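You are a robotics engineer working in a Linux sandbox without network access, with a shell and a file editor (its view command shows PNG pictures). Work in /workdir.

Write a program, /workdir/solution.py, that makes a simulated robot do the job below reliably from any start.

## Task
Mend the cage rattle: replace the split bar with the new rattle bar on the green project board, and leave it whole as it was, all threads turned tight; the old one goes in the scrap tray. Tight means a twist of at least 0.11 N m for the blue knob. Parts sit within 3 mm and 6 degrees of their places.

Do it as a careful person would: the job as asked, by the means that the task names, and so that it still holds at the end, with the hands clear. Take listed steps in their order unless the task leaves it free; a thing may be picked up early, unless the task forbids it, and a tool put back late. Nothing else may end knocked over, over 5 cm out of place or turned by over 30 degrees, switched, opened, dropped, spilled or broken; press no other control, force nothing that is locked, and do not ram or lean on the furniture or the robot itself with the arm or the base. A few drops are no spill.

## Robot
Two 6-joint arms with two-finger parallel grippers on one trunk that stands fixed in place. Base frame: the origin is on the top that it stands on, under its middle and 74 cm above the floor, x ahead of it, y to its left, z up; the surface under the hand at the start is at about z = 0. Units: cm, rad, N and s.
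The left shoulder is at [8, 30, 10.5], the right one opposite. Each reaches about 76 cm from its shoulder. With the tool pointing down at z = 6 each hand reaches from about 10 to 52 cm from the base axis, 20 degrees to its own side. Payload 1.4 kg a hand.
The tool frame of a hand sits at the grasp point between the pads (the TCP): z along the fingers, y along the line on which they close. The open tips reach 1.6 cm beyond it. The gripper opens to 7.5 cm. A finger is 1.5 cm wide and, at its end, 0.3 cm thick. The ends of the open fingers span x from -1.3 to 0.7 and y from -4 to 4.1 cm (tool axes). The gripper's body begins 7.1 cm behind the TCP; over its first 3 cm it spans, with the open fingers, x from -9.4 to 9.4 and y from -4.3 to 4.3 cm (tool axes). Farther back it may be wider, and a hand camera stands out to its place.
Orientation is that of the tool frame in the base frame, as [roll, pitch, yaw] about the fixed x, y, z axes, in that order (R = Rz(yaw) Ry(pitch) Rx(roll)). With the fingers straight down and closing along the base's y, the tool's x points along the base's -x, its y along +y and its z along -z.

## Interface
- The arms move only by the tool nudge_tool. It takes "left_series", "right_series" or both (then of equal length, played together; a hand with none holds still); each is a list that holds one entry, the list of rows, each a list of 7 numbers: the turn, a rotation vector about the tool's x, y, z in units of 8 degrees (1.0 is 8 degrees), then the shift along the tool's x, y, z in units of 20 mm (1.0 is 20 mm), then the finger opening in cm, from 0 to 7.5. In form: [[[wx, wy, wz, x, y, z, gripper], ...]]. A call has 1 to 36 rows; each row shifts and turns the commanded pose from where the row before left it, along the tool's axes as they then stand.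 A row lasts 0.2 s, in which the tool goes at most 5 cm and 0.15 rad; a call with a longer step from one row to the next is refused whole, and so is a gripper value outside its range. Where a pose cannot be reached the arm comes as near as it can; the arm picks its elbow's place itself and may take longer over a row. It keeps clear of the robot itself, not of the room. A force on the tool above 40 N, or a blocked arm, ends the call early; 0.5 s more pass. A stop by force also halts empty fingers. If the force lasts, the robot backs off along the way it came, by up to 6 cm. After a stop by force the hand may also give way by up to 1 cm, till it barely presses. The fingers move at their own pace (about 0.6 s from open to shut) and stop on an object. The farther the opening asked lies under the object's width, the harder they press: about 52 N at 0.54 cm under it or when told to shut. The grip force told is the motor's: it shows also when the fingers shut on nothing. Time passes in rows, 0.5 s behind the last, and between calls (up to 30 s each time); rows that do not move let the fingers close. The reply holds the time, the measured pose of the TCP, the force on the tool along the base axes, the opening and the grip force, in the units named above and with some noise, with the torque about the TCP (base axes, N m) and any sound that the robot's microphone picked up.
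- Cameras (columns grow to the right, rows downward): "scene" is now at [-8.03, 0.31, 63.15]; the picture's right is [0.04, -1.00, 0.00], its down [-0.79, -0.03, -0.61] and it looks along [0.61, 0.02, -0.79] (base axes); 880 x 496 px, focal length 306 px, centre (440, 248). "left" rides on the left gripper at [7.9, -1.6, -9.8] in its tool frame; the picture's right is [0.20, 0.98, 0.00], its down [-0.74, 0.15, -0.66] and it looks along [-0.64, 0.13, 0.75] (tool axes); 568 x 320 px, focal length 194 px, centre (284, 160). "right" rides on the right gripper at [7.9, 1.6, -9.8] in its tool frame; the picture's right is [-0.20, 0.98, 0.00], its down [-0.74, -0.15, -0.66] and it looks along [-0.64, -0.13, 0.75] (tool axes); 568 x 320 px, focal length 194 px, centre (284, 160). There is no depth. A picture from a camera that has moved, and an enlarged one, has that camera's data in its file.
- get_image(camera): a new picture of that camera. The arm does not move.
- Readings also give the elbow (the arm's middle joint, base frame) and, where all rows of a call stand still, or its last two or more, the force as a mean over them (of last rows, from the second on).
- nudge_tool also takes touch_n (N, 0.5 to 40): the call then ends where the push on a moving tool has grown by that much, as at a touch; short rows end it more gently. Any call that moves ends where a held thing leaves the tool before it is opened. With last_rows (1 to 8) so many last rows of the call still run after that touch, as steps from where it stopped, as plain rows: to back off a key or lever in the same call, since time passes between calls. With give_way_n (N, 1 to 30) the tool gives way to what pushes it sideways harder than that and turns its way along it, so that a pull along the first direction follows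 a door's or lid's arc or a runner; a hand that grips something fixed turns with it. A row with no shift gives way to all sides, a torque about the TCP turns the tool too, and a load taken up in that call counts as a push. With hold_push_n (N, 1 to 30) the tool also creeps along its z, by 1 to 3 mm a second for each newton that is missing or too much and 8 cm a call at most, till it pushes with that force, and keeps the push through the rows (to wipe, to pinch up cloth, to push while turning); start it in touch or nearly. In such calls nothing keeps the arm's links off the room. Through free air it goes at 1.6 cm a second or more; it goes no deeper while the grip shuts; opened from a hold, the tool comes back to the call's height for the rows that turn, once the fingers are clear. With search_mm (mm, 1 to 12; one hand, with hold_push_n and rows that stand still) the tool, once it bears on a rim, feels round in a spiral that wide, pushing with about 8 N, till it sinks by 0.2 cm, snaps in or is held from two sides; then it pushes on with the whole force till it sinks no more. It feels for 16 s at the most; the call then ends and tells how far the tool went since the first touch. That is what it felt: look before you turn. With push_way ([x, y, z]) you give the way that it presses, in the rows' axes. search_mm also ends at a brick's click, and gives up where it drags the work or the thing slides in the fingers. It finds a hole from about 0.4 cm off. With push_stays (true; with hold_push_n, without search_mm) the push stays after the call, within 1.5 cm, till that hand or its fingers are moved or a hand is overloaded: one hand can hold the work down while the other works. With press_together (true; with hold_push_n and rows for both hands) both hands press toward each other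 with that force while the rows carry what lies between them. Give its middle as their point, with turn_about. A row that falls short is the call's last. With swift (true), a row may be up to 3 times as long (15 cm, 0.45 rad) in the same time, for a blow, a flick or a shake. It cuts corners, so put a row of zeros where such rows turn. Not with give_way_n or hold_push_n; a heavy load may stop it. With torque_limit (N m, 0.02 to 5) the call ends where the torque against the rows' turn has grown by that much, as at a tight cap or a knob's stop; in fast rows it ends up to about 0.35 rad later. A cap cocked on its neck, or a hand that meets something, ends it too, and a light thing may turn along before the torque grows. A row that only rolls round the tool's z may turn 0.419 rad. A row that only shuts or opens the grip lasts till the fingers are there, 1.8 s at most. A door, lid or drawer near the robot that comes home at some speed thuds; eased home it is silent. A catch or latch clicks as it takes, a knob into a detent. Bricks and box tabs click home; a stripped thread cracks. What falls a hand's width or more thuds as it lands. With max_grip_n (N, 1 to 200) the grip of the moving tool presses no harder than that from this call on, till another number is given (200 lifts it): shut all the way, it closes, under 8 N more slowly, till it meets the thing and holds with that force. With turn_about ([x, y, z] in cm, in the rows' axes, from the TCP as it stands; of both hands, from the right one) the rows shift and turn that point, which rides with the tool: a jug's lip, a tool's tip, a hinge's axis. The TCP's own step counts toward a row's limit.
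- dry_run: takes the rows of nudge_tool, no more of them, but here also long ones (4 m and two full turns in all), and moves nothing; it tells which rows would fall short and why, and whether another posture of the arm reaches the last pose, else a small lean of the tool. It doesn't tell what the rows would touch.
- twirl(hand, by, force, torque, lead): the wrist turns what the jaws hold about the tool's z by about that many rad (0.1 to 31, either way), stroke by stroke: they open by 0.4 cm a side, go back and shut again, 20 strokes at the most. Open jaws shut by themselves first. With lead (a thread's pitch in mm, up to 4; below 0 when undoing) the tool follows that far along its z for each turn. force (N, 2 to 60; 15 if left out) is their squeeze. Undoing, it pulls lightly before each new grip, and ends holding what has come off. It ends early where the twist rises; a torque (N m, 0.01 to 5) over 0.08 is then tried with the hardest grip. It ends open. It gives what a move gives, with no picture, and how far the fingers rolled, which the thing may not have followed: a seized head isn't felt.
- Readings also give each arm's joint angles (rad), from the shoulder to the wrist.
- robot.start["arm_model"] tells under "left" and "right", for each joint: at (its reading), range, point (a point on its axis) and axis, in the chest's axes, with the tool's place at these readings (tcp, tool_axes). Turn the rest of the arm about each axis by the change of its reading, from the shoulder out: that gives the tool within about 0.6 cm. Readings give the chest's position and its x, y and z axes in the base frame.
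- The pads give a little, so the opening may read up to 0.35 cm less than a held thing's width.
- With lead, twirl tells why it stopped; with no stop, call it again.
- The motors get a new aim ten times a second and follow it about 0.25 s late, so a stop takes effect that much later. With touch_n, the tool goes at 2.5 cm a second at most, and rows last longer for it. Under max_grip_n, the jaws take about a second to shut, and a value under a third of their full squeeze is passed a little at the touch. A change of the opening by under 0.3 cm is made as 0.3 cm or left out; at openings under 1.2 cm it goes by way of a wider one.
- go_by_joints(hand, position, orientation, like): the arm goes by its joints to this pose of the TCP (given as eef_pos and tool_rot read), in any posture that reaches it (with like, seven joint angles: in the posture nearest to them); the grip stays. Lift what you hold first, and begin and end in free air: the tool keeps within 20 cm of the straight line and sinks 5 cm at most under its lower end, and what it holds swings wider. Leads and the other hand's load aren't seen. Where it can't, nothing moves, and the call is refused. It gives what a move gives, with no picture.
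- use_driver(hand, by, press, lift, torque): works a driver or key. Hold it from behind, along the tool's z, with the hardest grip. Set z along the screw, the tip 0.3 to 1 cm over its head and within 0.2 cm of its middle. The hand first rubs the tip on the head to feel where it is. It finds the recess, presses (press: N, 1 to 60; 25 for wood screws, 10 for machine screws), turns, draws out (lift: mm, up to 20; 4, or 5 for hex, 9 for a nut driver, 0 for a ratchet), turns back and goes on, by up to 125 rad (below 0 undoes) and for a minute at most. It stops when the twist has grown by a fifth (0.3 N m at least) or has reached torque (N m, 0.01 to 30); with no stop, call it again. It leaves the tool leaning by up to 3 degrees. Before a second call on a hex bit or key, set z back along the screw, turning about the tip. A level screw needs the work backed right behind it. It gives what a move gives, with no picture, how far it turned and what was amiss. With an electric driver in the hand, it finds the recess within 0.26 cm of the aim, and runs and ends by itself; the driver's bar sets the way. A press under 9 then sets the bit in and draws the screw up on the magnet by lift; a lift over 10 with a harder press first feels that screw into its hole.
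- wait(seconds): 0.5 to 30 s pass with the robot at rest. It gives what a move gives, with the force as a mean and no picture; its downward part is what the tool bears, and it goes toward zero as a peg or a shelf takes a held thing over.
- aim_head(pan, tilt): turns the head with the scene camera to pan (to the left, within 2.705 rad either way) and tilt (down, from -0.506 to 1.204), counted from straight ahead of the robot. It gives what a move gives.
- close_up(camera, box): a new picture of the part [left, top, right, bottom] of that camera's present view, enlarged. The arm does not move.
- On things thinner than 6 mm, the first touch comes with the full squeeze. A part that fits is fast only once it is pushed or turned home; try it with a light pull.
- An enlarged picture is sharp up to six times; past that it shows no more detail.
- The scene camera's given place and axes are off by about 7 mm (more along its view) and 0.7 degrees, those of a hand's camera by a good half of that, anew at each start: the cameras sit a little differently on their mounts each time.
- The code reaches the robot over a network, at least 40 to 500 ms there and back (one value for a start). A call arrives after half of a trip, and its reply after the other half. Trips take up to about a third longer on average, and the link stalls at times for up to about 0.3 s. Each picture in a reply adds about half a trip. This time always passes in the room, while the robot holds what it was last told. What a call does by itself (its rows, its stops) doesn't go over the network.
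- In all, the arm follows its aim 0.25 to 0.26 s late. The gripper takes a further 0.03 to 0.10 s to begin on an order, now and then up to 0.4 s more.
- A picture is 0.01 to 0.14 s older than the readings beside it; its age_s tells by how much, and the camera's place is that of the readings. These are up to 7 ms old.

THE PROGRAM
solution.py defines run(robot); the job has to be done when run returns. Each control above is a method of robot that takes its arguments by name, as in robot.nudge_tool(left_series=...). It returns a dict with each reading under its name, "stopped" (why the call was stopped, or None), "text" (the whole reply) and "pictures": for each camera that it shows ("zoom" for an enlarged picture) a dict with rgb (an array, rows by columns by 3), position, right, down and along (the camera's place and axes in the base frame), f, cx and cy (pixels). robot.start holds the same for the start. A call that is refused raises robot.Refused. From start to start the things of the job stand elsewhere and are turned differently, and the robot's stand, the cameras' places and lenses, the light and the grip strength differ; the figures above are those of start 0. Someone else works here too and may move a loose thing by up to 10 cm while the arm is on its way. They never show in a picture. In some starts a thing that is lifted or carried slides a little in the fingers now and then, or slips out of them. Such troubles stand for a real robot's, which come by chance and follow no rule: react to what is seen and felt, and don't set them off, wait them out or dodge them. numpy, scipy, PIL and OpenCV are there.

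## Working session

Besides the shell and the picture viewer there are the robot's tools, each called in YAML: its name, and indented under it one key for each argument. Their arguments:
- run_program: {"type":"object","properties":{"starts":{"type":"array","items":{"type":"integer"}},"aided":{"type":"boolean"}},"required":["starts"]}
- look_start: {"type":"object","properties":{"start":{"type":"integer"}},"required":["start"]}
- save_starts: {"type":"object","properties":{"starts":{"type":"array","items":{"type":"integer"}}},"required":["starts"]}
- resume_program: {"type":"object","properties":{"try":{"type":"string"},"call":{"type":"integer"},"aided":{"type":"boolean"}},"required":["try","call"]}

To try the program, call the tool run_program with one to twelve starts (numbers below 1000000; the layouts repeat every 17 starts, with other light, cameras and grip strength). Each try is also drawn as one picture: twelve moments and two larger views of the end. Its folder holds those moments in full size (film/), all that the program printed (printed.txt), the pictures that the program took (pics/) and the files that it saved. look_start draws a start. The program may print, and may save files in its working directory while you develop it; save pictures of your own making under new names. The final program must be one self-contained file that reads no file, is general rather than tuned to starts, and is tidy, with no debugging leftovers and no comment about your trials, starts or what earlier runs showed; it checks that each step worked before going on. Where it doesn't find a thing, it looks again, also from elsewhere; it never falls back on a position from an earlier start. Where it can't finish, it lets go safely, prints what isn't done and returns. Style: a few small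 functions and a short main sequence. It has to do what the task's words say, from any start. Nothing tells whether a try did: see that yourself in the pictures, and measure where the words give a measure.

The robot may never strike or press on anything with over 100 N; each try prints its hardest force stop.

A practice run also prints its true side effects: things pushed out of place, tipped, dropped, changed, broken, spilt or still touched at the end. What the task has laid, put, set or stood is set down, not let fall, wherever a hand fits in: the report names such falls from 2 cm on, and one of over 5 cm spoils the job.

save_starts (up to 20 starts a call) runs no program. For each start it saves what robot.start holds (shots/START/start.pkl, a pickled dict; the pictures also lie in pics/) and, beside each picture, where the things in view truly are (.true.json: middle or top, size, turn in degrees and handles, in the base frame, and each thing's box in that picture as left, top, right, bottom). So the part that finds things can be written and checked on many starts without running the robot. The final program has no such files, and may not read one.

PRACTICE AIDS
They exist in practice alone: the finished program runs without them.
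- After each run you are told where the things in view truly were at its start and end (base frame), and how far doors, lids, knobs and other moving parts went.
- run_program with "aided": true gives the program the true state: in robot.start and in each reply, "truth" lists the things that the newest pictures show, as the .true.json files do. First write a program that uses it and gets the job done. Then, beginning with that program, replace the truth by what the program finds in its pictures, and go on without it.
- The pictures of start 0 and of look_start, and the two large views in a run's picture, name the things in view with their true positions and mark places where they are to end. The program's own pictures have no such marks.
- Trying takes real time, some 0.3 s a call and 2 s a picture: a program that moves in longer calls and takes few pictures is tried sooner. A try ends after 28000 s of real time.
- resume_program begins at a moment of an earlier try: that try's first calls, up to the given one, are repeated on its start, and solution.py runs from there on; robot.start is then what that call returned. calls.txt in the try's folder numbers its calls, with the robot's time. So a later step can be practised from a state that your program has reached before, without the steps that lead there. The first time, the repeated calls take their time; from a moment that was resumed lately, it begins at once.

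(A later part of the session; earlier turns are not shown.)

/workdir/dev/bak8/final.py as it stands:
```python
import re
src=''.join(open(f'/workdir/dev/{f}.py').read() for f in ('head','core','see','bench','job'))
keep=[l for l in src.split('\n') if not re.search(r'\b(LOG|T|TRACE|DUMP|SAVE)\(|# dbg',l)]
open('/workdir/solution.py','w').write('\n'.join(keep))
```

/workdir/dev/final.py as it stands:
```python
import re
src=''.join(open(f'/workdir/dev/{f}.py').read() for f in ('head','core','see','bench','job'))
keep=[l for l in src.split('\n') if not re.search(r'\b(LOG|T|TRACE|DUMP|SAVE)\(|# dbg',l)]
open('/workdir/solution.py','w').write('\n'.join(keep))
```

```bash
cd /workdir/dev; python3 final.py; wc ../solution.py; grep -n "LOG\|dbg\|TRACE\|DUMP\|SAVE" ../solution.py; python3 -m py_compile ../solution.py; sed -n 1,420p ../solution.py
```

```text
 1636  9543 79333 ../solution.py
"""Mends the cage rattle: swaps its split bar for the new one and screws the knob back on tight.

The right hand holds the rattle's foot down and scraps the split bar; the left hand handles the knob, the top
and the new bar. Things are found by fitting their outlines to pictures, and the grid printed on the board tells
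where each camera truly is. After a mishap the hands are taken clear, what fell is found and stood up again,
and the step is repeated.
"""
import collections
import contextlib
import copy
import functools
import itertools

import cv2
import numpy as np
from scipy.ndimage import gaussian_filter1d, map_coordinates
from scipy.optimize import least_squares
from scipy.spatial.transform import Rotation

UP = np.array([0.0, 0.0, 1.0])

# Sizes of the things in cm; heights count from the table.
BOARD_Z = 0.8
BOARD_HALF = np.array([13.0, 22.0])
GRID_STEP, GRID_COUNT = np.array([4.915, 4.957]), np.array([2, 4])
PLAY = np.array([0.001, 0.003, 0.0, 0.002, 0.008, 0.009, 0.009])
STIFFNESS = np.array([300.0, 300.0, 300.0, 300.0, 11.0, 11.0, 11.0])
FINGERTIP = np.array([0.65, 3.985, 1.56])


class Trouble(Exception):
    """A step did not work."""


# ---------------------------------------------------------------- geometry

def turn(vector):
    return Rotation.from_rotvec(vector).as_matrix()


def turn_of(matrix):
    return Rotation.from_matrix(matrix).as_rotvec()


def heading(angle):
    return np.array([np.cos(angle), np.sin(angle), 0.0])


def bearing(vector):
    return float(np.arctan2(vector[1], vector[0]))


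def wrap(angle, period=2 * np.pi):
    return (angle + period / 2) % period - period / 2


def unit(vector):
    return vector / np.linalg.norm(vector, axis=-1, keepdims=True)


def at(point, z):
    return np.array([point[0], point[1], z], float)


def flat(vector):
    return float(np.hypot(vector[0], vector[1]))


def pointing_down(yaw, lean=0.0):
    """Tool axes: closing line level, camera looking along yaw, fingers leaning that way."""
    return turn(yaw * UP) @ turn([0, -lean, 0]) @ np.diag([-1.0, 1.0, -1.0])


def yaw_of(axes):
    """The heading of a tool, as pointing_down takes it."""
    return bearing(axes[:, 1]) - np.pi / 2


class View:
    """A picture and the pose of the camera that took it."""

    def __init__(self, picture):
        self.rgb, self.f, self.tones = picture["rgb"], picture["f"], {}
        self.middle = np.array([picture["cx"], picture["cy"]], float)
        self.eye = np.array(picture["position"], float)
        u, _, v = np.linalg.svd(np.array([picture["right"], picture["down"], picture["along"]]).T)
        self.axes = u @ v

    def posed(self, eye, axes):
        other = copy.copy(self)
        other.eye, other.axes = eye, axes
        return other

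    def moved(self, change, pivot):
        rotation = turn(change[3:])
        return self.posed(pivot + rotation @ (self.eye - pivot) + change[:3], rotation @ self.axes)

    def pixels(self, points):
        local = (np.asarray(points, float) - self.eye) @ self.axes
        return self.middle + self.f * local[..., :2] / np.maximum(local[..., 2:], 1e-3)

    def scale(self, point):
        """Pixels to the cm at that point."""
        return self.f / max((point - self.eye) @ self.axes[:, 2], 5.0)

    def rays(self, pixels):
        xy = (np.asarray(pixels, float) - self.middle) / self.f
        return xy @ self.axes[:, :2].T + self.axes[:, 2]

    def ground(self, pixels, z):
        rays = self.rays(pixels)
        return self.eye + rays * ((z - self.eye[2]) / np.minimum(rays[..., 2:], -1e-3))

    def box(self, point, half_width):
        height, width = self.rgb.shape[:2]
        half = np.array([1.0, height / width]) * min(half_width, width / 2)
        centre = np.clip(self.pixels(point), half, [width, height] - half)
        return [int(round(x)) for x in (*(centre - half), *(centre + half))]


# ---------------------------------------------------------------- the board's grid

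def greenness(rgb):
    """How much greener than red each spot is; zero where it is not green at all."""
    red, green, blue = np.moveaxis(cv2.medianBlur(rgb, 7).astype(np.float32) + 2, -1, 0)
    return np.log(green / red) * (green > 1.06 * np.maximum(red, blue)) * (green > 24)


def green_pixels(view):
    """Pixels that show the board's deep green, and pixels that show the table's pale one."""
    green, light = greenness(view.rgb)[::3, ::3], cv2.medianBlur(view.rgb, 7)[::3, ::3, 1]
    pixels = np.moveaxis(np.indices(green.shape)[::-1], 0, -1) * 3.0 + 0.5
    green = np.uint8(400 * np.minimum(green, 0.6)) * (np.linalg.norm(view.ground(pixels, BOARD_Z), axis=-1) < 75)
    level = cv2.threshold(np.r_[green[green > 0], np.uint8(40)], 0, 1, cv2.THRESH_OTSU)[0]
    usual = np.percentile(np.r_[light[green > level], 0], 70)
    deep, pale = (cv2.morphologyEx(np.uint8(mask), cv2.MORPH_OPEN, np.ones((2, 2), np.uint8))
                  for mask in ((green > level) & (light > 0.55 * usual), (green > 0) & (green < level) & (light > 1.2 * usual)))
    _, labels = cv2.connectedComponents(deep)
    return pixels[labels == np.argmax(np.bincount(labels.ravel(), minlength=2)[1:]) + 1], pixels[pale > 0]


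def grid_marks(view):
    """Points on the thin pale lines of the board, with the lines' normals."""
    background = cv2.medianBlur(view.rgb, 9)
    inside = cv2.erode(np.uint8(greenness(background) > 0.25), np.ones((7, 7), np.uint8)) > 0
    grey = cv2.GaussianBlur(view.rgb.mean(2).astype(np.float32), (0, 0), 1.0)
    gx, gy = cv2.Sobel(grey, -1, 1, 0) / 8, cv2.Sobel(grey, -1, 0, 1) / 8
    xx, xy, yy = (cv2.Sobel(grey, -1, i, 2 - i) / 4 for i in (2, 1, 0))
    bend = (xx + yy) / 2 - np.hypot((xx - yy) / 2, xy)
    angle = 0.5 * np.arctan2(2 * xy, xx - yy) + np.pi / 2
    normal = np.dstack([np.cos(angle), np.sin(angle)])
    offset = -(gx * normal[..., 0] + gy * normal[..., 1]) / np.minimum(bend, -1e-3)
    found = inside & (bend < -1.3) & (np.abs(offset) < 0.55) & (grey > background.mean(2) + 3)
    marks = np.argwhere(found)[:, ::-1] + 0.5 + offset[found, None] * normal[found]
    steep = view.rays(marks)[:, 2] < -0.2
    return marks[steep], normal[found][steep]


class Board:
    """The project board. Its printed grid ties all cameras to one frame."""

    def __init__(self, centre, yaw):
        self.centre, self.axes = at(centre, BOARD_Z), turn(yaw * UP)

    @classmethod
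    def seen_in(cls, view):
        """The board as its outline shows it, or None if no whole board is in the picture."""
        points = view.ground(green_pixels(view)[0], BOARD_Z)[:, :2].astype(np.float32)
        if len(points) < 100:
            return None
        centre, size, degrees = cv2.minAreaRect(points)
        if np.abs(np.sort(size) - 2 * BOARD_HALF).max() > 3:
            return None
        return cls(centre, wrap(np.radians(degrees + 90 * (size[0] > size[1])), np.pi))

    def local(self, points):
        return ((points - self.centre) @ self.axes)[..., :2]

    def holds(self, points, margin=0.0):
        return (np.abs(self.local(points)) < BOARD_HALF - margin).all(-1)

    def misses(self, view, marks, normals):
        """How many pixels each mark lies off the nearest grid line of its direction."""
        here, along, across = (self.local(view.ground(marks + step, BOARD_Z))
                               for step in (0, normals[:, ::-1] * [1, -1], normals))
        row, axis = np.arange(len(marks)), np.argmin(np.abs(along - here), axis=1)
        value = here[row, axis]
        line = np.clip(np.round(value / GRID_STEP[axis]), -GRID_COUNT[axis], GRID_COUNT[axis]) * GRID_STEP[axis]
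        miss = (value - line) / np.maximum(np.abs(across - here)[row, axis], 1e-3)
        return np.where(np.abs(here[row, 1 - axis]) > BOARD_HALF[1 - axis] - 0.4, 30.0, miss)

    def register(self, view, pivot, wide=False):
        """The view with its camera moved so that the grid fits; None if it shows too little of the grid to be sure."""
        marks, normals = grid_marks(view)
        if len(marks) < 200:
            return None
        scale = np.array([1, 1, 1, 0.05, 0.05, 0.05])
        few = slice(None, None, max(1, len(marks) // 400))
        deep, pale = green_pixels(view)

        def settle(shift):
            change = prior = np.r_[shift, 0, 0, 0.0]
            for width in (8.0, 3.0, 1.0):
                change = least_squares(
                    lambda x: np.r_[self.misses(view.moved(x, pivot), marks[few], normals[few]), (x - prior) / scale],
                    change, loss="cauchy", f_scale=width, x_scale=scale, max_nfev=10).x
            return change

        def merit(change):
            moved = view.moved(change, pivot)
            spill = (np.sum(~self.holds(moved.ground(deep, BOARD_Z), -0.7))
                     + np.sum(self.holds(moved.ground(pale, BOARD_Z), 0.7))) / max(len(deep), 1)
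            return np.mean(np.abs(self.misses(moved, marks, normals)) < 1) - min(3 * spill, 0.3 + spill / 10)

        steps = (-1.7, 0.0, 1.7) if wide else (0.0,)
        change = max((settle([x, y, 0]) for x in steps for y in steps), key=merit)
        cells = [change + np.r_[self.axes[:, :2] @ (GRID_STEP * [x, y]), 0, 0, 0] for x in (-1, 0, 1) for y in (-1, 0, 1)]
        change = max(cells, key=lambda x: merit(x) - 0.03 * np.linalg.norm(x[:3]))
        final = least_squares(lambda x: self.misses(view.moved(x, pivot), marks, normals),
                              change, loss="cauchy", f_scale=0.4, x_scale=scale)
        doubt = np.sqrt(np.trace(np.linalg.inv(final.jac.T @ final.jac + np.diag(scale ** -2))[:3, :3]))
        if merit(final.x) > 0.55 and doubt < 0.2 and np.linalg.norm(final.x[3:]) < 0.25:
            return view.moved(final.x, pivot)
        return None if wide else self.register(view, pivot, wide=True)


# ---------------------------------------------------------------- the arms

def fingertip_pixel(view, guess):
    """The end of the dark finger that comes up from the bottom of the picture near guess."""
    height, width = view.rgb.shape[:2]
    left, top = np.maximum(guess - [80, 90], 0).astype(int)
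    right, bottom = np.minimum(guess + [80, 90], [width, height]).astype(int)
    light = cv2.GaussianBlur(view.rgb.max(2).astype(np.float32), (0, 0), 0.7)[top:bottom, left:right]
    dark = light < 0.5 * (np.percentile(light, 3) + np.percentile(light, 70))
    _, labels = cv2.connectedComponents(dark.astype(np.uint8))
    rows, columns = np.nonzero(labels == np.argmax(np.bincount(labels[-1], minlength=2)[1:]) + 1)
    if len(rows) < 200 or not 4 < rows.min() < len(light) - 8:
        return None
    column = columns[rows < rows.min() + 5].mean()
    profile = light[rows.min() - 4:rows.min() + 6, int(round(column))]
    row = rows.min() - 4 + np.sum((profile - profile[-1]) / max(profile[0] - profile[-1], 1.0))
    return np.array([left + column + 0.5, top + row])


class Arm:
    """One arm. Poses are true ones: the readings, set right by what its camera last saw of the grid."""

    def __init__(self, robot, hand, readings):
        self.robot, self.hand, self.reply = robot, hand, readings
        self.model = robot.start["arm_model"][hand]
        self.chest = np.array(robot.start["chest position"])
        self.base = at(self.chest + self.model["point"][0], 0.0)
        self.opening = 7.5
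        self.shift, self.twist, self.mount = np.zeros(3), np.eye(3), np.zeros(3)
        self.aimed, self.located, self.grip, self.other = self.angles, False, None, None

    def reading(self, name):
        return np.array(self.reply[f"{self.hand}_{name}"], float)

    @property
    def read_axes(self):
        return Rotation.from_euler("xyz", self.reading("tool_rot")).as_matrix()

    @property
    def tcp(self):
        return self.reading("eef_pos") + self.shift

    @property
    def axes(self):
        return self.twist @ self.read_axes

    @property
    def width(self):
        return float(self.reading("grip_width"))

    @property
    def push(self):
        """How hard (N) the tool bears down."""
        return float(self.reading("contact_force")[2])

    @property
    def load(self):
        """The thing in the hand, where it is now."""
        return self.grip.posed(self.tcp + self.axes @ self.grip.place, self.axes @ self.grip.axes)

    def hold(self, thing):
        self.grip = thing.posed((thing.place - self.tcp) @ self.axes, self.axes.T @ thing.axes)

    def facing(self, point):
        return bearing(point - self.base)

    def forward(self, angles):
        """Tool position, axes and Jacobian at these joint angles."""
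        rotation, offset, joints = np.eye(3), self.chest.copy(), []
        for angle, zero, point, axis in zip(angles, *(self.model[key] for key in ("at", "point", "axis"))):
            joints.append((rotation @ point + offset, rotation @ axis))
            step = cv2.Rodrigues(np.array(axis) * (angle - zero))[0]
            rotation, offset = rotation @ step, offset + rotation @ (point - step @ point)
        tcp = rotation @ self.model["tcp"] + offset
        points, axes = np.array(joints).transpose(1, 0, 2)
        return tcp, rotation @ np.array(self.model["tool_axes"]).T, np.hstack([np.cross(axes, tcp - points), axes]).T

    def solve(self, tcp, axes, angles=None):
        """Joint angles for a pose, whatever their ranges; None if the arm is too short."""
        tcp, axes = tcp - self.shift, self.twist.T @ axes
        if angles is None:
            angles, aim = np.array(self.model["at"]), self.facing(tcp)
            angles[0] += aim * self.model["axis"][0][2]
            angles[6] += wrap(yaw_of(axes) - aim) * np.sign(self.model["axis"][6][2])
        for _ in range(30):
            here, facing, jacobian = self.forward(angles)
            error = np.r_[tcp - here, 20 * turn_of(axes @ facing.T)]
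            if np.abs(error).max() < 0.003:
                return angles
            step = np.linalg.pinv(jacobian) @ (error / [1, 1, 1, 20, 20, 20])
            angles = angles + step * min(1.0, 0.4 / np.abs(step).max())
        return None

    def slack(self, tcp, axes):
        """How far (rad) the nearest joint stays from its end in this pose; below zero if too far or too near."""
        angles, wrist = self.solve(tcp, axes), tcp - 15 * axes[:, 2]
        if angles is None or flat(wrist - self.base) < 10 or flat(wrist) < 13:
            return -1.0
        low, high = np.array(self.model["range"]).T
        return float(np.minimum(angles - low, high - angles)[high > low].min())

    def eased(self, tcp, axes):
        """The pose, leaning outward as far as it takes to spare the wrist."""
        hinge = np.cross(heading(self.facing(tcp)), UP)
        leaning = (turn(lean * hinge) @ axes for lean in np.arange(0, 0.9, 0.08))
        return tcp, next((other for other in leaning if self.slack(tcp, other) > 0.06), axes)

    def toward(self, tcp, axes, share):
        """The pose that share of the way to this one, the tool turning round by way of straight ahead."""
        yaws = [self.facing(point) + wrap(yaw_of(way) - self.facing(point))
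                for point, way in ((self.tcp, self.axes), (tcp, axes))]
        first, last = turn(-yaws[0] * UP) @ self.axes, turn(-yaws[1] * UP) @ axes
        leaning = turn(share * turn_of(last @ first.T)) @ first
        return self.tcp + share * (tcp - self.tcp), turn(np.interp(share, (0, 1), yaws) * UP) @ leaning

    @property
    def angles(self):
        return self.solve(self.tcp, self.axes, self.reading("joint angles"))

    def aim(self, aims, step=2.5, swing=0.13, rest=0, **options):
        """Leads the motors' aim through these joint angles."""
        rows = []
        for first, second in zip([self.aimed] + aims, aims):
            (p, a), (q, b) = self.forward(first)[:2], self.forward(second)[:2]
            way, spin = a.T @ (q - p), turn_of(a.T @ b)
            count = int(np.ceil(max(1, np.linalg.norm(way) / step, np.linalg.norm(spin) / swing)))
            rows += [[*(spin / count / np.radians(8)), *(turn(-spin * k / count) @ way / count / 2), self.opening]
                     for k in range(count)]
        stopped = self.play(rows + [[0] * 6 + [self.opening]] * rest, **options)
        self.aimed = self.angles if stopped else aims[-1]
        return stopped

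    def follow(self, poses, step=2.5, swing=0.12, **options):
        """Moves through poses, aiming each joint ahead by its play; tells why it stopped early, if it did."""
        here, facing, path = self.tcp, self.axes, [self.angles]
        for tcp, axes in poses:
            way, spin = tcp - here, turn_of(facing.T @ axes)
            count = int(np.ceil(max(1, np.linalg.norm(way) / step, np.linalg.norm(spin) / swing)))
            for share in np.arange(1, count + 1) / count:
                path.append(self.solve(here + share * way, facing @ turn(share * spin), path[-1]))
                if path[-1] is None:
                    raise Trouble(f"the {self.hand} arm cannot reach that far")
            here, facing = tcp, axes
        aims, lag, anchor = [], np.clip(self.aimed - path[0], -PLAY, PLAY), path[0]
        for angles in path[1:]:
            moving = np.abs(angles - anchor) > 0.002
            lag, anchor = np.where(moving, PLAY * np.sign(angles - anchor), lag), np.where(moving, angles, anchor)
            aims += [angles + lag] if aims else [path[0] + lag, angles + lag]
        stopped = self.aim(aims, step + 0.8, swing + 0.025, **options)
        self.aimed = np.clip(self.aimed, self.angles - PLAY, self.angles + PLAY)
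        return stopped

    def nudge(self, point, goal, within=0.08, tries=4):
        """Brings a point that rides with the tool to a goal close by, correcting what friction leaves over."""
        local, axes = (point - self.tcp) @ self.axes, self.axes
        for _ in range(tries):
            miss = goal - self.tcp - self.axes @ local
            if np.linalg.norm(miss * [1, 1, 0.5]) < within:
                break
            self.go([(goal - 0.15 * miss - axes @ local, axes)], step=0.5)

    def slide(self, goal, stride=0.3, force=7.0):
        """Takes the load straight up or down to goal in short steps; False if something holds it back."""
        axes, sense = self.axes, np.sign(goal[2] - self.load.place[2])
        for _ in range(40):
            miss = goal - self.load.place
            if miss[2] * sense < 0.08:
                return True
            way = np.r_[0.7 * miss[:2], np.clip(miss[2], -stride, stride)]
            self.go([(self.load.place + way - axes @ self.grip.place, axes)], step=0.6)
            if -sense * self.push > force:
                break
        return False

    def press(self, force, offset=0.0):
        """Bears with this force (N, base axes) on what the tool touches, offset cm beyond its TCP."""
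        for _ in range(6):
            missing = force + self.reading("contact_force")
            if missing @ unit(force) < 2:
                return True
            missing *= min(1.0, 10 / np.linalg.norm(missing))
            torques = self.forward(self.angles)[2].T @ np.r_[missing, np.cross(offset * self.axes[:, 2], missing)] / 100
            if self.aim([self.aimed + torques / STIFFNESS], swing=0.05, rest=3):
                break
        return False

    def play(self, rows, **options):
        """Plays rows and tells why they stopped early, if they did. An arm that lets off is aimed at where it is."""
        for first in range(0, len(rows), 36):
            series, push = [[[float(x) for x in row] for row in rows[first:first + 36]]], self.other.push
            self.reply.update(self.robot.nudge_tool(**{f"{self.hand}_series": series}, **options))
            if self.reply["stopped"] or self.other.push < push - 10:
                self.other.aimed = self.other.angles
            if self.reply["stopped"]:
```

```bash
cd /workdir; sed -n 421,940p solution.py
```

```text
                self.aimed = self.angles
                return self.reply["stopped"]
            if "out of reach" in self.reply["text"]:
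                return "out of reach"
        return None

    def fingers(self, opening, **options):
        self.opening = opening
        self.play([[0] * 6 + [opening]], **options)

    def as_read(self, picture):
        """The view of a hand picture with the camera's place on the gripper and the arm's error put right."""
        view = View(picture)
        eye = self.tcp + self.twist @ (view.eye - self.reading("eef_pos")) + self.axes @ self.mount
        return view.posed(eye, self.twist @ view.axes)

    def picture(self):
        self.reply.update(self.robot.get_image(camera=self.hand))
        return self.as_read(self.reply["pictures"][self.hand])

    def close_up(self, view, point, half_width):
        box = view.box(point, half_width)
        return self.as_read(self.robot.close_up(camera=self.hand, box=box)["pictures"]["zoom"])

    def find_fingers(self):
        """Measures from the open fingertips where the camera truly sits on the gripper."""
        tips = self.tcp + (FINGERTIP * [[1, -1, 1], [1, 1, 1]]) @ self.axes.T
        view = self.close_up(self.picture(), tips.mean(0), 100)
        seen = [fingertip_pixel(view, guess) for guess in view.pixels(tips)]
        if any(pixel is None for pixel in seen):
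            return False
        fit = least_squares(lambda x: (view.pixels(tips - self.axes @ x) - seen).ravel(), np.zeros(3))
        if np.abs(fit.fun).max() > 4 or np.linalg.norm(fit.x) > 3:
            return False
        self.mount = self.mount + fit.x
        return True

    def locate(self, board):
        """Takes a picture and learns from the grid in it where the hand truly is."""
        view = self.picture()
        true = board.register(view, self.tcp, wide=not self.located)
        if true is None:
            return None
        correction = true.axes @ view.axes.T
        jump, settled = true.eye + correction @ (self.tcp - view.eye) - self.tcp, self.located
        self.shift, self.twist, self.located = self.shift + jump, turn(turn_of(correction @ self.twist)), True
        if settled and flat(jump) > 3.3:
            raise Trouble(f"the {self.hand} hand is not where it seemed to be")
        return true

    def go(self, poses, **options):
        """Moves through poses in free air."""
        stopped = self.follow(poses, **{"rest": 1, **options})
        if stopped:
            raise Trouble(f"the {self.hand} arm was stopped on its way ({stopped})")


# ---------------------------------------------------------------- finding things by their outlines

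def tone(view, colour):
    """A picture that is brighter on this colour than on what lies around it, whatever the light."""
    if colour not in view.tones:
        red, green, blue = np.moveaxis(cv2.GaussianBlur(view.rgb.astype(np.float32), (0, 0), 0.8), -1, 0) + 6
        warm = (red - green) / (red + green) + (red - blue) / (red + blue)
        view.tones.update(wood=np.minimum(warm, 0.6) * 1.2, orange=np.maximum(warm, 0.2) * 2.5,
                          blue=(2 * blue - red - green) / (blue + (red + green) / 2) * 1.2,
                          white=np.log(np.minimum(red, blue)) * 0.8)
    return view.tones[colour]


def sample(image, pixels):
    return map_coordinates(image, np.moveaxis(pixels[..., ::-1] - 0.5, -1, 0), order=1, cval=np.nan)


def lathe(profile, offset=(0, 0, 0)):
    """The corner points of a turned part, from its (radius, height) pairs."""
    return np.array([radius * heading(angle) + z * UP + offset
                     for radius, z in profile for angle in np.arange(40) * np.pi / 20])


class Thing:
    """A rigid thing made of convex parts, each a colour and corner points. Parts without colour only hide others."""

    def __init__(self, name, parts, place=(0, 0, 0), axes=np.eye(3)):
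        self.name, self.parts = name, parts
        self.place, self.axes = np.array(place, float), axes

    def posed(self, place, axes=None):
        return Thing(self.name, self.parts, place, self.axes if axes is None else axes)

    def named(self, name):
        return Thing(name, self.parts, self.place, self.axes)

    def point(self, local):
        return self.place + np.asarray(local, float) @ self.axes.T

    @property
    def corners(self):
        return self.point(np.vstack([corners for _, corners in self.parts]))

    @property
    def middle(self):
        return (self.corners.min(0) + self.corners.max(0)) / 2

    @property
    def cylinders(self):
        """Upright cylinders round the parts: x, y, radius, bottom and top."""
        parts = [self.point(corners) for _, corners in self.parts]
        return [[*part.mean(0)[:2], np.linalg.norm((part - part.mean(0))[:, :2], axis=1).max(),
                 part[:, 2].min(), part[:, 2].max()] for part in parts]

    @property
    def yaw(self):
        return bearing(self.axes[:, 0])

    @property
    def tilt(self):
        return float(np.arccos(np.clip(self.axes[2, 2], -1, 1)))

    def outline(self, view, others=(), spacing=0.2):
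        """For each coloured part: points on its outline that nothing hides, with their normals in the picture."""
        hulls = []
        for thing in (self, *others):
            for colour, corners in thing.parts:
                points = thing.point(corners)
                pixels = view.pixels(points)
                loop = cv2.convexHull(pixels.astype(np.float32), returnPoints=False)[:, 0]
                edges = np.roll(pixels[loop], -1, 0) - pixels[loop]
                hulls.append((colour, points[np.r_[loop, loop[0]]], pixels[loop], unit(edges[:, ::-1] * [1, -1]),
                              points[:, 2].min(), points[:, 2].max()))
        for own in hulls[:len(self.parts)]:
            colour, loop, _, normals, bottom, _ = own
            if colour is None:
                continue
            length = np.r_[0, np.cumsum(np.linalg.norm(np.diff(loop, axis=0), axis=1))]
            marks = np.arange(0.01, length[-1], spacing)
            points = np.array([np.interp(marks, length, loop[:, k]) for k in range(3)]).T
            pixels, free = view.pixels(points), np.ones(len(points), bool)
            for other in hulls:
                behind = other[5] < bottom + 1.2 and other[4] < bottom and other[0] != colour
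                if other is not own and not behind:
                    outside = ((pixels[:, None] - other[2]) * other[3]).sum(-1).max(1)
                    free &= outside > 0.15 * view.scale(self.place)
            yield colour, points[free], normals[np.searchsorted(length, marks) - 1][free]


def edges_near(view, thing, others, reach):
    """Where the picture shows the thing's outline within reach (cm): points, normals, pixels and strengths."""
    found, scale = [np.zeros((0, 8))], view.scale(thing.place)
    stride = max(0.5, 0.02 * scale)
    steps = np.arange(-round(reach * scale / stride) - 3, round(reach * scale / stride) + 4) * stride
    for colour, points, normals in thing.outline(view, others):
        pixels = view.pixels(points)
        line = pixels[:, None] + steps[:, None] * normals[:, None]
        profile = sample(tone(view, colour), line)
        inside = np.isfinite(profile).all(1)
        fall = gaussian_filter1d(-profile[inside], 2.0, axis=1, order=1, mode="nearest") * 8
        best = np.argmax(fall * np.exp(-0.5 * (steps / steps[-1]) ** 2), axis=1)
        colours = np.dstack([sample(view.rgb[..., k].astype(np.float32), line[inside]) for k in range(3)])
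        slope = np.gradient(colours, axis=1) * (np.abs(np.arange(len(steps)) - best[:, None]) <= 4)[..., None]
        weights = np.maximum(np.einsum("nsk,nk->ns", slope, slope.sum(1)), 0.1) ** 2
        seen = pixels[inside] + (weights @ steps / weights.sum(1))[:, None] * normals[inside]
        strength = np.clip(fall[np.arange(len(best)), best] * 2.5 - 0.25, 0, 1)
        found.append(np.c_[points[inside], normals[inside], seen, strength])
    return np.split(np.vstack(found), [3, 5, 7], axis=1)


def fit(thing, views, freedom, others=(), reach=0.6):
    """The thing moved so that its outline fits the views, and the share of the outline that is seen there.

    freedom tells how far it may be expected to be off: along x, y, z (cm) and about these axes (rad).
    """
    start, change, freedom = thing, np.zeros(6), np.array(freedom, float)

    def moved(x):
        return start.posed(start.place + x[:3] * freedom[:3], turn(x[3:] * freedom[3:]) @ start.axes)

    def misses(x):
        now = moved(x)
        return np.concatenate([((view.pixels(now.point(local)) - seen) * normals).sum(1) / view.scale(start.place)
                               for view, local, normals, seen in matches])

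    for width in np.geomspace(reach, 0.15, 5):
        edges = [edges_near(view, thing, others, width) for view in views]
        matches = [(view, (points - thing.place) @ thing.axes, normals, seen)
                   for view, (points, normals, seen, _) in zip(views, edges)]
        strength = np.concatenate([edge[3][:, 0] for edge in edges])
        for _ in range(3):
            miss = misses(change)
            weight = strength / (1 + (miss / (0.3 * width)) ** 2) / 0.15 ** 2
            slope = np.array([misses(change + 0.001 * step) - miss for step in np.eye(6)]) * 1000
            change = change - np.linalg.solve(slope * weight @ slope.T + np.eye(6), slope * weight @ miss + change)
        thing = moved(change)
    share = np.sum((np.abs(misses(change)) < 0.1) * strength) / max(len(strength), 20)
    return thing, float(share)


def search(poses, views, places, others=()):
    """Each pose of a thing, put at the place where the views show its outline best; the best of them first."""
    masks, found = [np.zeros(view.rgb.shape[:2], np.float32) for view in views], []
    for (view, mask), other in itertools.product(zip(views, masks), others):
        for _, corners in other.parts:
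            cv2.fillConvexPoly(mask, cv2.convexHull(np.int32(view.pixels(other.point(corners)))), np.nan)
    for pose in poses:
        middle, scores = places.mean(0), []
        for view, mask in zip(views, masks):
            for colour, points, normals in pose.posed(pose.place + middle).outline(view, spacing=0.6):
                image = tone(view, colour) + mask
                pixels, gap = view.pixels(points - middle + places[:, None]), 0.22 * view.scale(middle) * normals
                scores.append(np.clip(np.nan_to_num(sample(image, pixels - gap) - sample(image, pixels + gap)), -0.6, 0.6))
        score = np.hstack(scores).mean(1)
        found.append((score.max(), pose.posed(pose.place + places[np.argmax(score)])))
    return [thing for _, thing in sorted(found, key=lambda pair: -pair[0])]


def resting(thing, tilts=(0,), step=7):
    """The ways a thing may rest with its middle over the origin: at these tilts, turned in steps (rad)."""
    poses = [thing.posed((0, 0, 0), turn(yaw * UP) @ turn([0, tilt, 0]))
             for tilt in tilts for yaw in np.arange(0, 6.28 if np.sin(tilt) > 0.1 else 0.01, step)]
    return [pose.posed(-at(pose.middle, pose.corners[:, 2].min())) for pose in poses]


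def bore_seen(knob, view):
    """Above zero if the view shows the knob's dark bore where this pose has it, below zero if it ought to and does not."""
    rings = [view.pixels(knob.point(lathe([(radius, 0)]))) for radius in (0.15, 0.7)]
    if knob.axes[:, 2] @ unit(knob.place - view.eye) < 0.3 or not np.mean(sample(tone(view, "blue"), rings[1])) > 0.6:
        return 0.0
    inner, outer = (np.median(sample(view.rgb[..., 2].astype(np.float32), ring)) for ring in rings)
    return 0.8 - inner / outer


def patch(centre, half, step=0.25):
    """Places on a level grid round centre."""
    xs, ys = (np.arange(-h, h + 0.01, step) for h in np.broadcast_to(half, 2))
    return centre + np.array([[x, y, 0.0] for x in xs for y in ys])


FOOT_TOP, TOP_SEAT, KNOB_SEAT, POST_END, BAR_LENGTH = 1.4, 6.5, 9.2, 9.9, 7.2
TRAY_FLOOR, TRAY_HALF = 0.4, np.array([5.3, 4.8])
SOCKETS = np.array([2.7 * heading(k * 2 * np.pi / 5) + 0.4 * UP for k in range(5)])
DISC = lathe([(3.62, 0), (3.7, 0.08), (3.7, 1.32), (3.62, 1.4)])
BAR = Thing("bar", [("orange", lathe([(0.42, 0), (0.5, 0.08), (0.5, 7.12), (0.42, BAR_LENGTH)]))])
SEATED_BAR, SPARE_BAR = (Thing("new bar", [("orange", lathe([(0.5, sunk), (0.5, 7.12), (0.42, BAR_LENGTH)]))])
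                         for sunk in (1.0, 1.6))
FOOT = Thing("rattle", [("wood", DISC), (None, lathe([(1.1, FOOT_TOP), (1.1, 4.4)])),
                        (None, lathe([(0.3, 4.4), (0.3, POST_END)]))])
TOP = Thing("top", [("wood", DISC), (None, lathe([(1.6, 1.4), (1.6, 2.7)]))])
KNOB = Thing("knob", [("blue", lathe([(1.28, 0), (1.43, 0.6), (1.4, 1.5), (1.15, 1.95), (0.55, 2.17)]))])
BLOCK = Thing("block", [(None, lathe([(2.1, 0), (2.1, 1.6)]))])
TRAY = Thing("tray", [("white", np.vstack([lathe([(0.45, 0), (0.7, 2.2)], [*(TRAY_HALF * [x, y]), 0])
                                            for x in (-1, 1) for y in (-1, 1)]))])


# ---------------------------------------------------------------- the bench: what stands where, and ways round it

ON_BOARD, FALLEN = (1, 1, 0, 0, 0, 0.15), (0.3, 0.3, 0.15, 0.05, 0.05, 0.05)
# How a part may come to rest: its shape, its tilts and the steps in which its turn is sought.
RESTING = {"knob": (KNOB, (0, np.pi / 2, np.pi), 0.26), "top": (TOP, (0, 0.2, 0.45, np.pi), 0.5),
           **dict.fromkeys(("new bar", "split bar"), (BAR, (0, 0.35, 0.65, 0.9, 1.15, 1.37, np.pi / 2), 0.13))}
TRAY_POSES = [TRAY.posed((0, 0, 0), turn(yaw * UP)) for yaw in np.arange(0, np.pi, 0.15)]


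@functools.lru_cache(maxsize=64)
def hand_points(opening):
    """Points on the gripper's skin, in tool axes: the edges and outer faces of the fingers, and the body."""
    rim = np.array([(0.65, -7), (0.65, 1.6), (-0.5, 1.6), (-2, 0), (-4, -2), (-6.5, -3.9), (-9.4, -5.2)])
    face = [(x, z) for x in np.arange(-9, 0.1, 1.0) for z in np.arange(-6.5, np.interp(x, *rim[:1:-1].T), 1.0)]
    rim = np.vstack([np.linspace(a, b, int(np.linalg.norm(b - a) / 0.5) + 2) for a, b in zip(rim, rim[1:])])
    fingers = [(x, side * (opening / 2 + outer * np.interp(z, [-4.3, -1, 1.6], [2.0, 0.7, 0.3])), z)
               for side in (-1, 1) for outer, points in ((0, rim), (1, rim), (1, face)) for x, z in points]
    body = [(x, y, z) for x in np.linspace(-9.4, 10, 21) for y in np.linspace(-4.3, 4.3, 10) for z in (-7.1, -9, -11)
            if z > -8 or abs(x) > 9 or abs(y) > 4]
    return np.array(fingers + body)


def clearance(points, cylinders):
    x, y, radius, bottom, top = np.array(cylinders).T[..., None]
    beside = np.hypot(points[:, 0] - x, points[:, 1] - y) - radius
    return float(np.maximum(beside, np.maximum(points[:, 2] - top, bottom - points[:, 2])).min())


def pinching(point, depth, yaw, lean):
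    """The pose that has this point between the pads, depth cm beyond the TCP."""
    axes = pointing_down(yaw, lean)
    return point - depth * axes[:, 2], axes


class Bench:
    """The robot and all it knows of the things before it."""

    def __init__(self, robot):
        self.robot, readings = robot, dict(robot.start)
        self.left, self.right = Arm(robot, "left", readings), Arm(robot, "right", readings)
        self.left.other, self.right.other = self.right, self.left
        self.board = self.head = None
        self.foot, self.loose, self.lost = FOOT, {}, {}
        self.gap, self.hemmed_in, self.in_cage = None, None, False
        self.mounted = {k: SEATED_BAR.posed(socket) for k, socket in enumerate(SOCKETS)}
        self.mounted.update(top=TOP.posed(TOP_SEAT * UP), knob=KNOB.posed(KNOB_SEAT * UP))

    def rattle(self, *without):
        """The foot and what is mounted on it, as one thing."""
        parts = [(colour, thing.point(corners)) for key, thing in self.mounted.items() if key not in without
                 for colour, corners in thing.parts]
        return Thing("rattle", self.foot.parts + parts, self.foot.place, self.foot.axes)

    def thing(self, key):
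        if key == "rattle":
            return self.rattle()
        if key in self.loose:
            return self.loose[key]
        return self.mounted[key].posed(self.foot.point(self.mounted[key].place), self.foot.axes @ self.mounted[key].axes)

    def note(self, key, thing):
        """Takes down where a thing was seen."""
        if key == "rattle":
            self.foot = self.foot.posed(thing.place, thing.axes)
        elif key in self.mounted:
            self.mounted[key] = thing.posed((thing.place - self.foot.place) @ self.foot.axes, self.foot.axes.T @ thing.axes)
        else:
            self.loose[key] = thing
        return thing

    def forget(self, key):
        """Gives a thing and strikes it off the list of what stands on the bench."""
        thing = self.thing(key)
        del (self.loose if key in self.loose else self.mounted)[key]
        return thing

    def others(self, key=None):
        inside = key in self.loose and "tray" in self.loose and self.in_tray(self.loose[key].middle)
        return ([thing for name, thing in self.loose.items() if name != key and not (inside and name == "tray")]
                + [self.rattle(key)] * (key != "rattle"))

    def obstacles(self, arm, key=None):
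        hand = arm.other.tcp + hand_points(arm.other.width)[::5] @ arm.other.axes.T
        return ([cylinder for thing in self.others(key) for cylinder in thing.cylinders]
                + [[x, y, 1.0, z - 1, z + 1] for x, y, z in hand])

    def choose(self, arm, options, opening, key=None):
        """Of options, each a cost and poses, the poses that keep best clear of things and of the joints' ends."""
        skin, cylinders, best = hand_points(opening), self.obstacles(arm, key), (-np.inf, None)
        rooms = [min(clearance(tcp + skin @ axes.T, cylinders) for tcp, axes in poses) for _, poses in options]
        merits = [min(room, 1.0, 0.2 * room + 0.6) - cost for room, (cost, _) in zip(rooms, options)]
        for index in np.argsort(merits)[::-1]:
            if merits[index] > best[0] and rooms[index] > 0.1:
                slack = min(arm.slack(*pose) for pose in options[index][1])
                merit = merits[index] - 6 * max(0.0, 0.14 - slack)
                if slack > 0.02 and merit > best[0]:
                    best = merit, options[index][1]
        if best[1] is None:
            self.hemmed_in = key
            raise Trouble(f"the {arm.hand} hand has no clear way to the {key or 'rattle'}")
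        return best[1]

    def leave_cage(self):
        """Draws the right hand's fingers out from between the bars, if that is where they are."""
        arm, inside, self.in_cage = self.right, self.in_cage, False
        if inside:
            arm.go([(arm.tcp + 1.4 * UP - back * arm.axes[:, 2], arm.axes) for back in (0, 7)], step=1.0)

    def travel(self, arm, tcp, axes, margin=1.1):
        """Up, across and down to a pose, no higher than it takes to keep the hand and its load clear."""
        if arm is self.right:
            self.leave_cage()
        skin = hand_points(max(arm.opening, arm.width))
        skin = skin if arm.grip is None else np.vstack([skin, arm.grip.corners[::3]])
        cylinders = self.obstacles(arm) + [[0, 0, 200, -9, 0]]
        way = [arm.toward(tcp, axes, share) for share in np.linspace(0, 1, 25)]
        sweep = np.vstack([at(point, 0) + skin @ facing.T for point, facing in way])
        heights = np.arange(min(tcp[2], arm.tcp[2]), 24, 0.7)
        height = next((z for z in heights if clearance(sweep + z * UP, cylinders) > margin), 24)
        stride = 24 if np.linalg.norm(turn_of(axes @ arm.axes.T)) < 1 else 4
        arm.go([arm.eased(at(point, max(height, point[2])), facing) for point, facing in way[::stride]] + [(tcp, axes)])

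    def rest(self, *arms):
        """Takes the hands aside, out of the scene camera's view of the board."""
        for arm in arms:
            side = np.sign(arm.base[1])
            if np.linalg.norm(arm.tcp - arm.base - [27, side * 2, 15]) > 1.5:
                self.travel(arm, arm.base + [27, side * 2, 15], pointing_down(0.3 * side, 0.1))

    def scene(self, point, half_width):
        """An enlarged picture of the scene camera that spans half_width cm to each side of the point."""
        box = self.head.box(point, half_width * self.head.scale(point))
        return View(self.robot.close_up(camera="scene", box=box)["pictures"]["zoom"]).posed(self.head.eye, self.head.axes)

    def find_board(self):
        for pan, tilt in ((0, 0.95), (0.4, 0.95), (-0.4, 0.95), (0, 0.7), (0, 1.2)):
            self.robot.aim_head(pan=pan, tilt=tilt)
            self.head = View(self.robot.get_image(camera="scene")["pictures"]["scene"])
            board = Board.seen_in(self.head)
            true = board and board.register(self.scene(board.centre, 36), board.centre, wide=True)
            if true:
                pixel = self.head.posed(true.eye, true.axes).pixels(board.centre)
                error = at(self.head.ground(pixel, BOARD_Z) - board.centre, 0)
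                self.board = Board(board.centre + error, bearing(board.axes[:, 0]))
                self.head = self.head.posed(true.eye + error, true.axes)
                return
        raise Trouble("the green board is not to be seen")

    def floor(self, places, key):
        """The places, each at the height where that thing would lie there: on table, board, tray or the rattle's top."""
        places = np.c_[places[:, :2], BOARD_Z * self.board.holds(places)]
        if key in RESTING:
            places[self.in_tray(places), 2] = self.loose["tray"].place[2] + TRAY_FLOOR
        if key == "knob" and "top" in self.mounted:
            on_top = np.linalg.norm((places - self.foot.place)[:, :2], axis=1) < 3.7
            places[on_top, 2] = self.thing("top").place[2] + FOOT_TOP
        return places

    def in_tray(self, points):
        tray = self.loose["tray"]
        return (np.abs((points - tray.place) @ tray.axes)[..., :2] < TRAY_HALF).all(-1)

    def overview(self, half_width=38):
        """The whole board in the scene camera, whose pose is tied to the grid anew."""
        view = self.scene(self.board.centre, half_width)
        view = self.board.register(view, self.board.centre) or view
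        self.head = self.head.posed(view.eye, view.axes)
        return view

    def sought(self, key, poses, others):
        """Guesses for a thing in one of these poses, anywhere on or round the board; for the rattle, one at each turn."""
        places = self.floor(patch(self.board.centre, BOARD_HALF + 9, 0.6 if key == "tray" else 0.3), key)
        thing = search(poses, [self.overview()], places, others)[0]
        if key != "rattle":
            return [thing]
        half = np.pi / 5 if self.gap is None or {self.gap, "split bar"} & set(self.mounted) else np.pi
        return [thing.posed(thing.place, turn(yaw * UP) @ thing.axes) for yaw in np.arange(-half, half, np.pi / 15)]

    def find(self, key, poses=None):
        """Looks for a thing with the scene camera: where it was, unless poses to seek are given, then all over."""
        others = [other for other in self.others(key) if other.name != "tray"]
        for attempt in range(poses is not None, 3):
            if attempt and not poses and key in RESTING:
                return self.examine(key)
            if attempt == 2:
                self.rest(self.left, self.right)
            poses = poses or attempt and (TRAY_POSES if key == "tray" else [self.rattle().posed((0, 0, 0))])
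            guesses = self.sought(key, poses, others) if attempt else [self.thing(key)]
            views = [self.scene(guesses[0].middle, 17)]
            thing, share = max((fit(guess, views, ON_BOARD, others) for guess in guesses), key=lambda pair: pair[1])
            if share > 0.55:
                return self.note(key, thing.named(key))
        raise Trouble(f"the {key} is not to be seen")

    def watch(self, arm, point, yaws):
        """Puts the hand where its camera looks at the point along one of these headings."""
        options = [(abs(slant) + 0.1 * abs(wrap(yaw - arm.facing(point))) + 0.02 * back,
                    [(at(point, 13) - back * heading(yaw + slant), pointing_down(yaw + slant, 0.7))])
                   for yaw in yaws for slant in np.arange(-0.9, 0.91, 0.15) for back in (15, 19)]
        if arm.grip is None:
            arm.opening = 7.5
        self.travel(arm, *self.choose(arm, options, arm.opening)[0])

    def all_round(self, point, half_width):
        """Enlarged views of a point from the scene camera and, as far as they get there, from the hands on both sides."""
        views = [self.scene(point, half_width)]
        for arm in (self.left, self.right):
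            with contextlib.suppress(Trouble):
                self.watch(arm, point, [-1.5 * np.sign(arm.base[1])])
                views += [arm.close_up(view, point, half_width * view.scale(point)) for view in self.look(arm)]
        self.rest(self.left, self.right)
        return views

    def homes(self, key):
        """The poses of a part that has dropped back on the post or into a hole."""
        if key in ("knob", "top"):
            thing, heights = (KNOB, [KNOB_SEAT + 0.6]) if key == "knob" else (TOP, [TOP_SEAT, TOP_SEAT + 1.1])
            return [thing.posed(self.foot.point(height * UP)) for height in heights]
        socket = [] if self.gap is None else [SEATED_BAR.posed(self.foot.point(SOCKETS[self.gap]))]
        return socket + [SPARE_BAR.posed(self.loose["block"].place)]

    def examine(self, key):
        """Looks for a part on and round the board, then behind the rattle, then all over the table; tells how it lies."""
        model, tilts, step = RESTING[key]
        others = [other for other in self.others(key) if other.name != "tray"]
        rough = resting(model, (0, np.pi / 2) if model is BAR else (0,), 0.17)
        self.rest(self.left, self.right)
        for half in ((20, 29), None, (27, 45)):
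            views = [self.overview(1.3 * half[1])] if half else self.all_round(self.foot.place + 3 * UP, 17)
            places = patch(self.board.centre, half, 0.3) if half else patch(self.foot.place, 11, 0.3)
            guess = search(rough, views, self.floor(places, key), others)[0]
            if half and fit(guess, [self.scene(guess.middle, 11)], ON_BOARD, others)[1] < 0.35:
                continue
            views = self.all_round(guess.middle, 11) if half else views
            guesses = search(resting(model, tilts, step), views, self.floor(patch(guess.middle, 2.7, 0.3), key), others)
            guesses = self.homes(key) + guesses[:30 if model is KNOB else 8]
            fits = [fit(guess, views, FALLEN, others) for guess in guesses]
            merits = [share - 0.03 * (thing.tilt > 0.3) - 0.08 * abs(thing.middle[2] - guess.middle[2])
                      + sum(bore_seen(thing, view) for view in views if model is KNOB)
                      for guess, (thing, share) in zip(guesses, fits)]
            thing, share = fits[np.argmax(merits)]
            if share > 0.45:
                upright = turn((self.lost.pop(key, None) or self.loose[key]).yaw * UP)
                return self.note(key, thing.posed(thing.place, upright if thing.tilt < 0.1 else thing.axes).named(key))
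        raise Trouble(f"the {key} is not to be seen")

    def look(self, *arms):
        """What these hands' cameras see, tied to the board's grid; enlarged where the rattle is far from a watching hand."""
        views = []
        for arm in arms:
            view, middle = arm.locate(self.board), self.foot.place + 5 * UP
            if view is not None and arm is not arms[0] and view.scale(middle) < 11:
                view = arm.close_up(view, middle, 13 * view.scale(middle))
            views += [view] * (view is not None)
        return views

    def refresh(self, key, views, freedom=ON_BOARD, least=0.35):
        """Fits a thing to the views near where it was; False if they do not show it there."""
        loads = [arm.load for arm in (self.left, self.right) if arm.grip is not None]
        thing, share = fit(self.thing(key), views, freedom, self.others(key) + loads) if views else (None, 0.0)
        if share > least:
            self.note(key, thing)
        return share > least

    def approach(self, arm, key, plan):
        """Goes to the first pose that plan picks and sees that the thing is still there; gives the poses anew."""
        whole = "rattle" if key in self.mounted else key
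```

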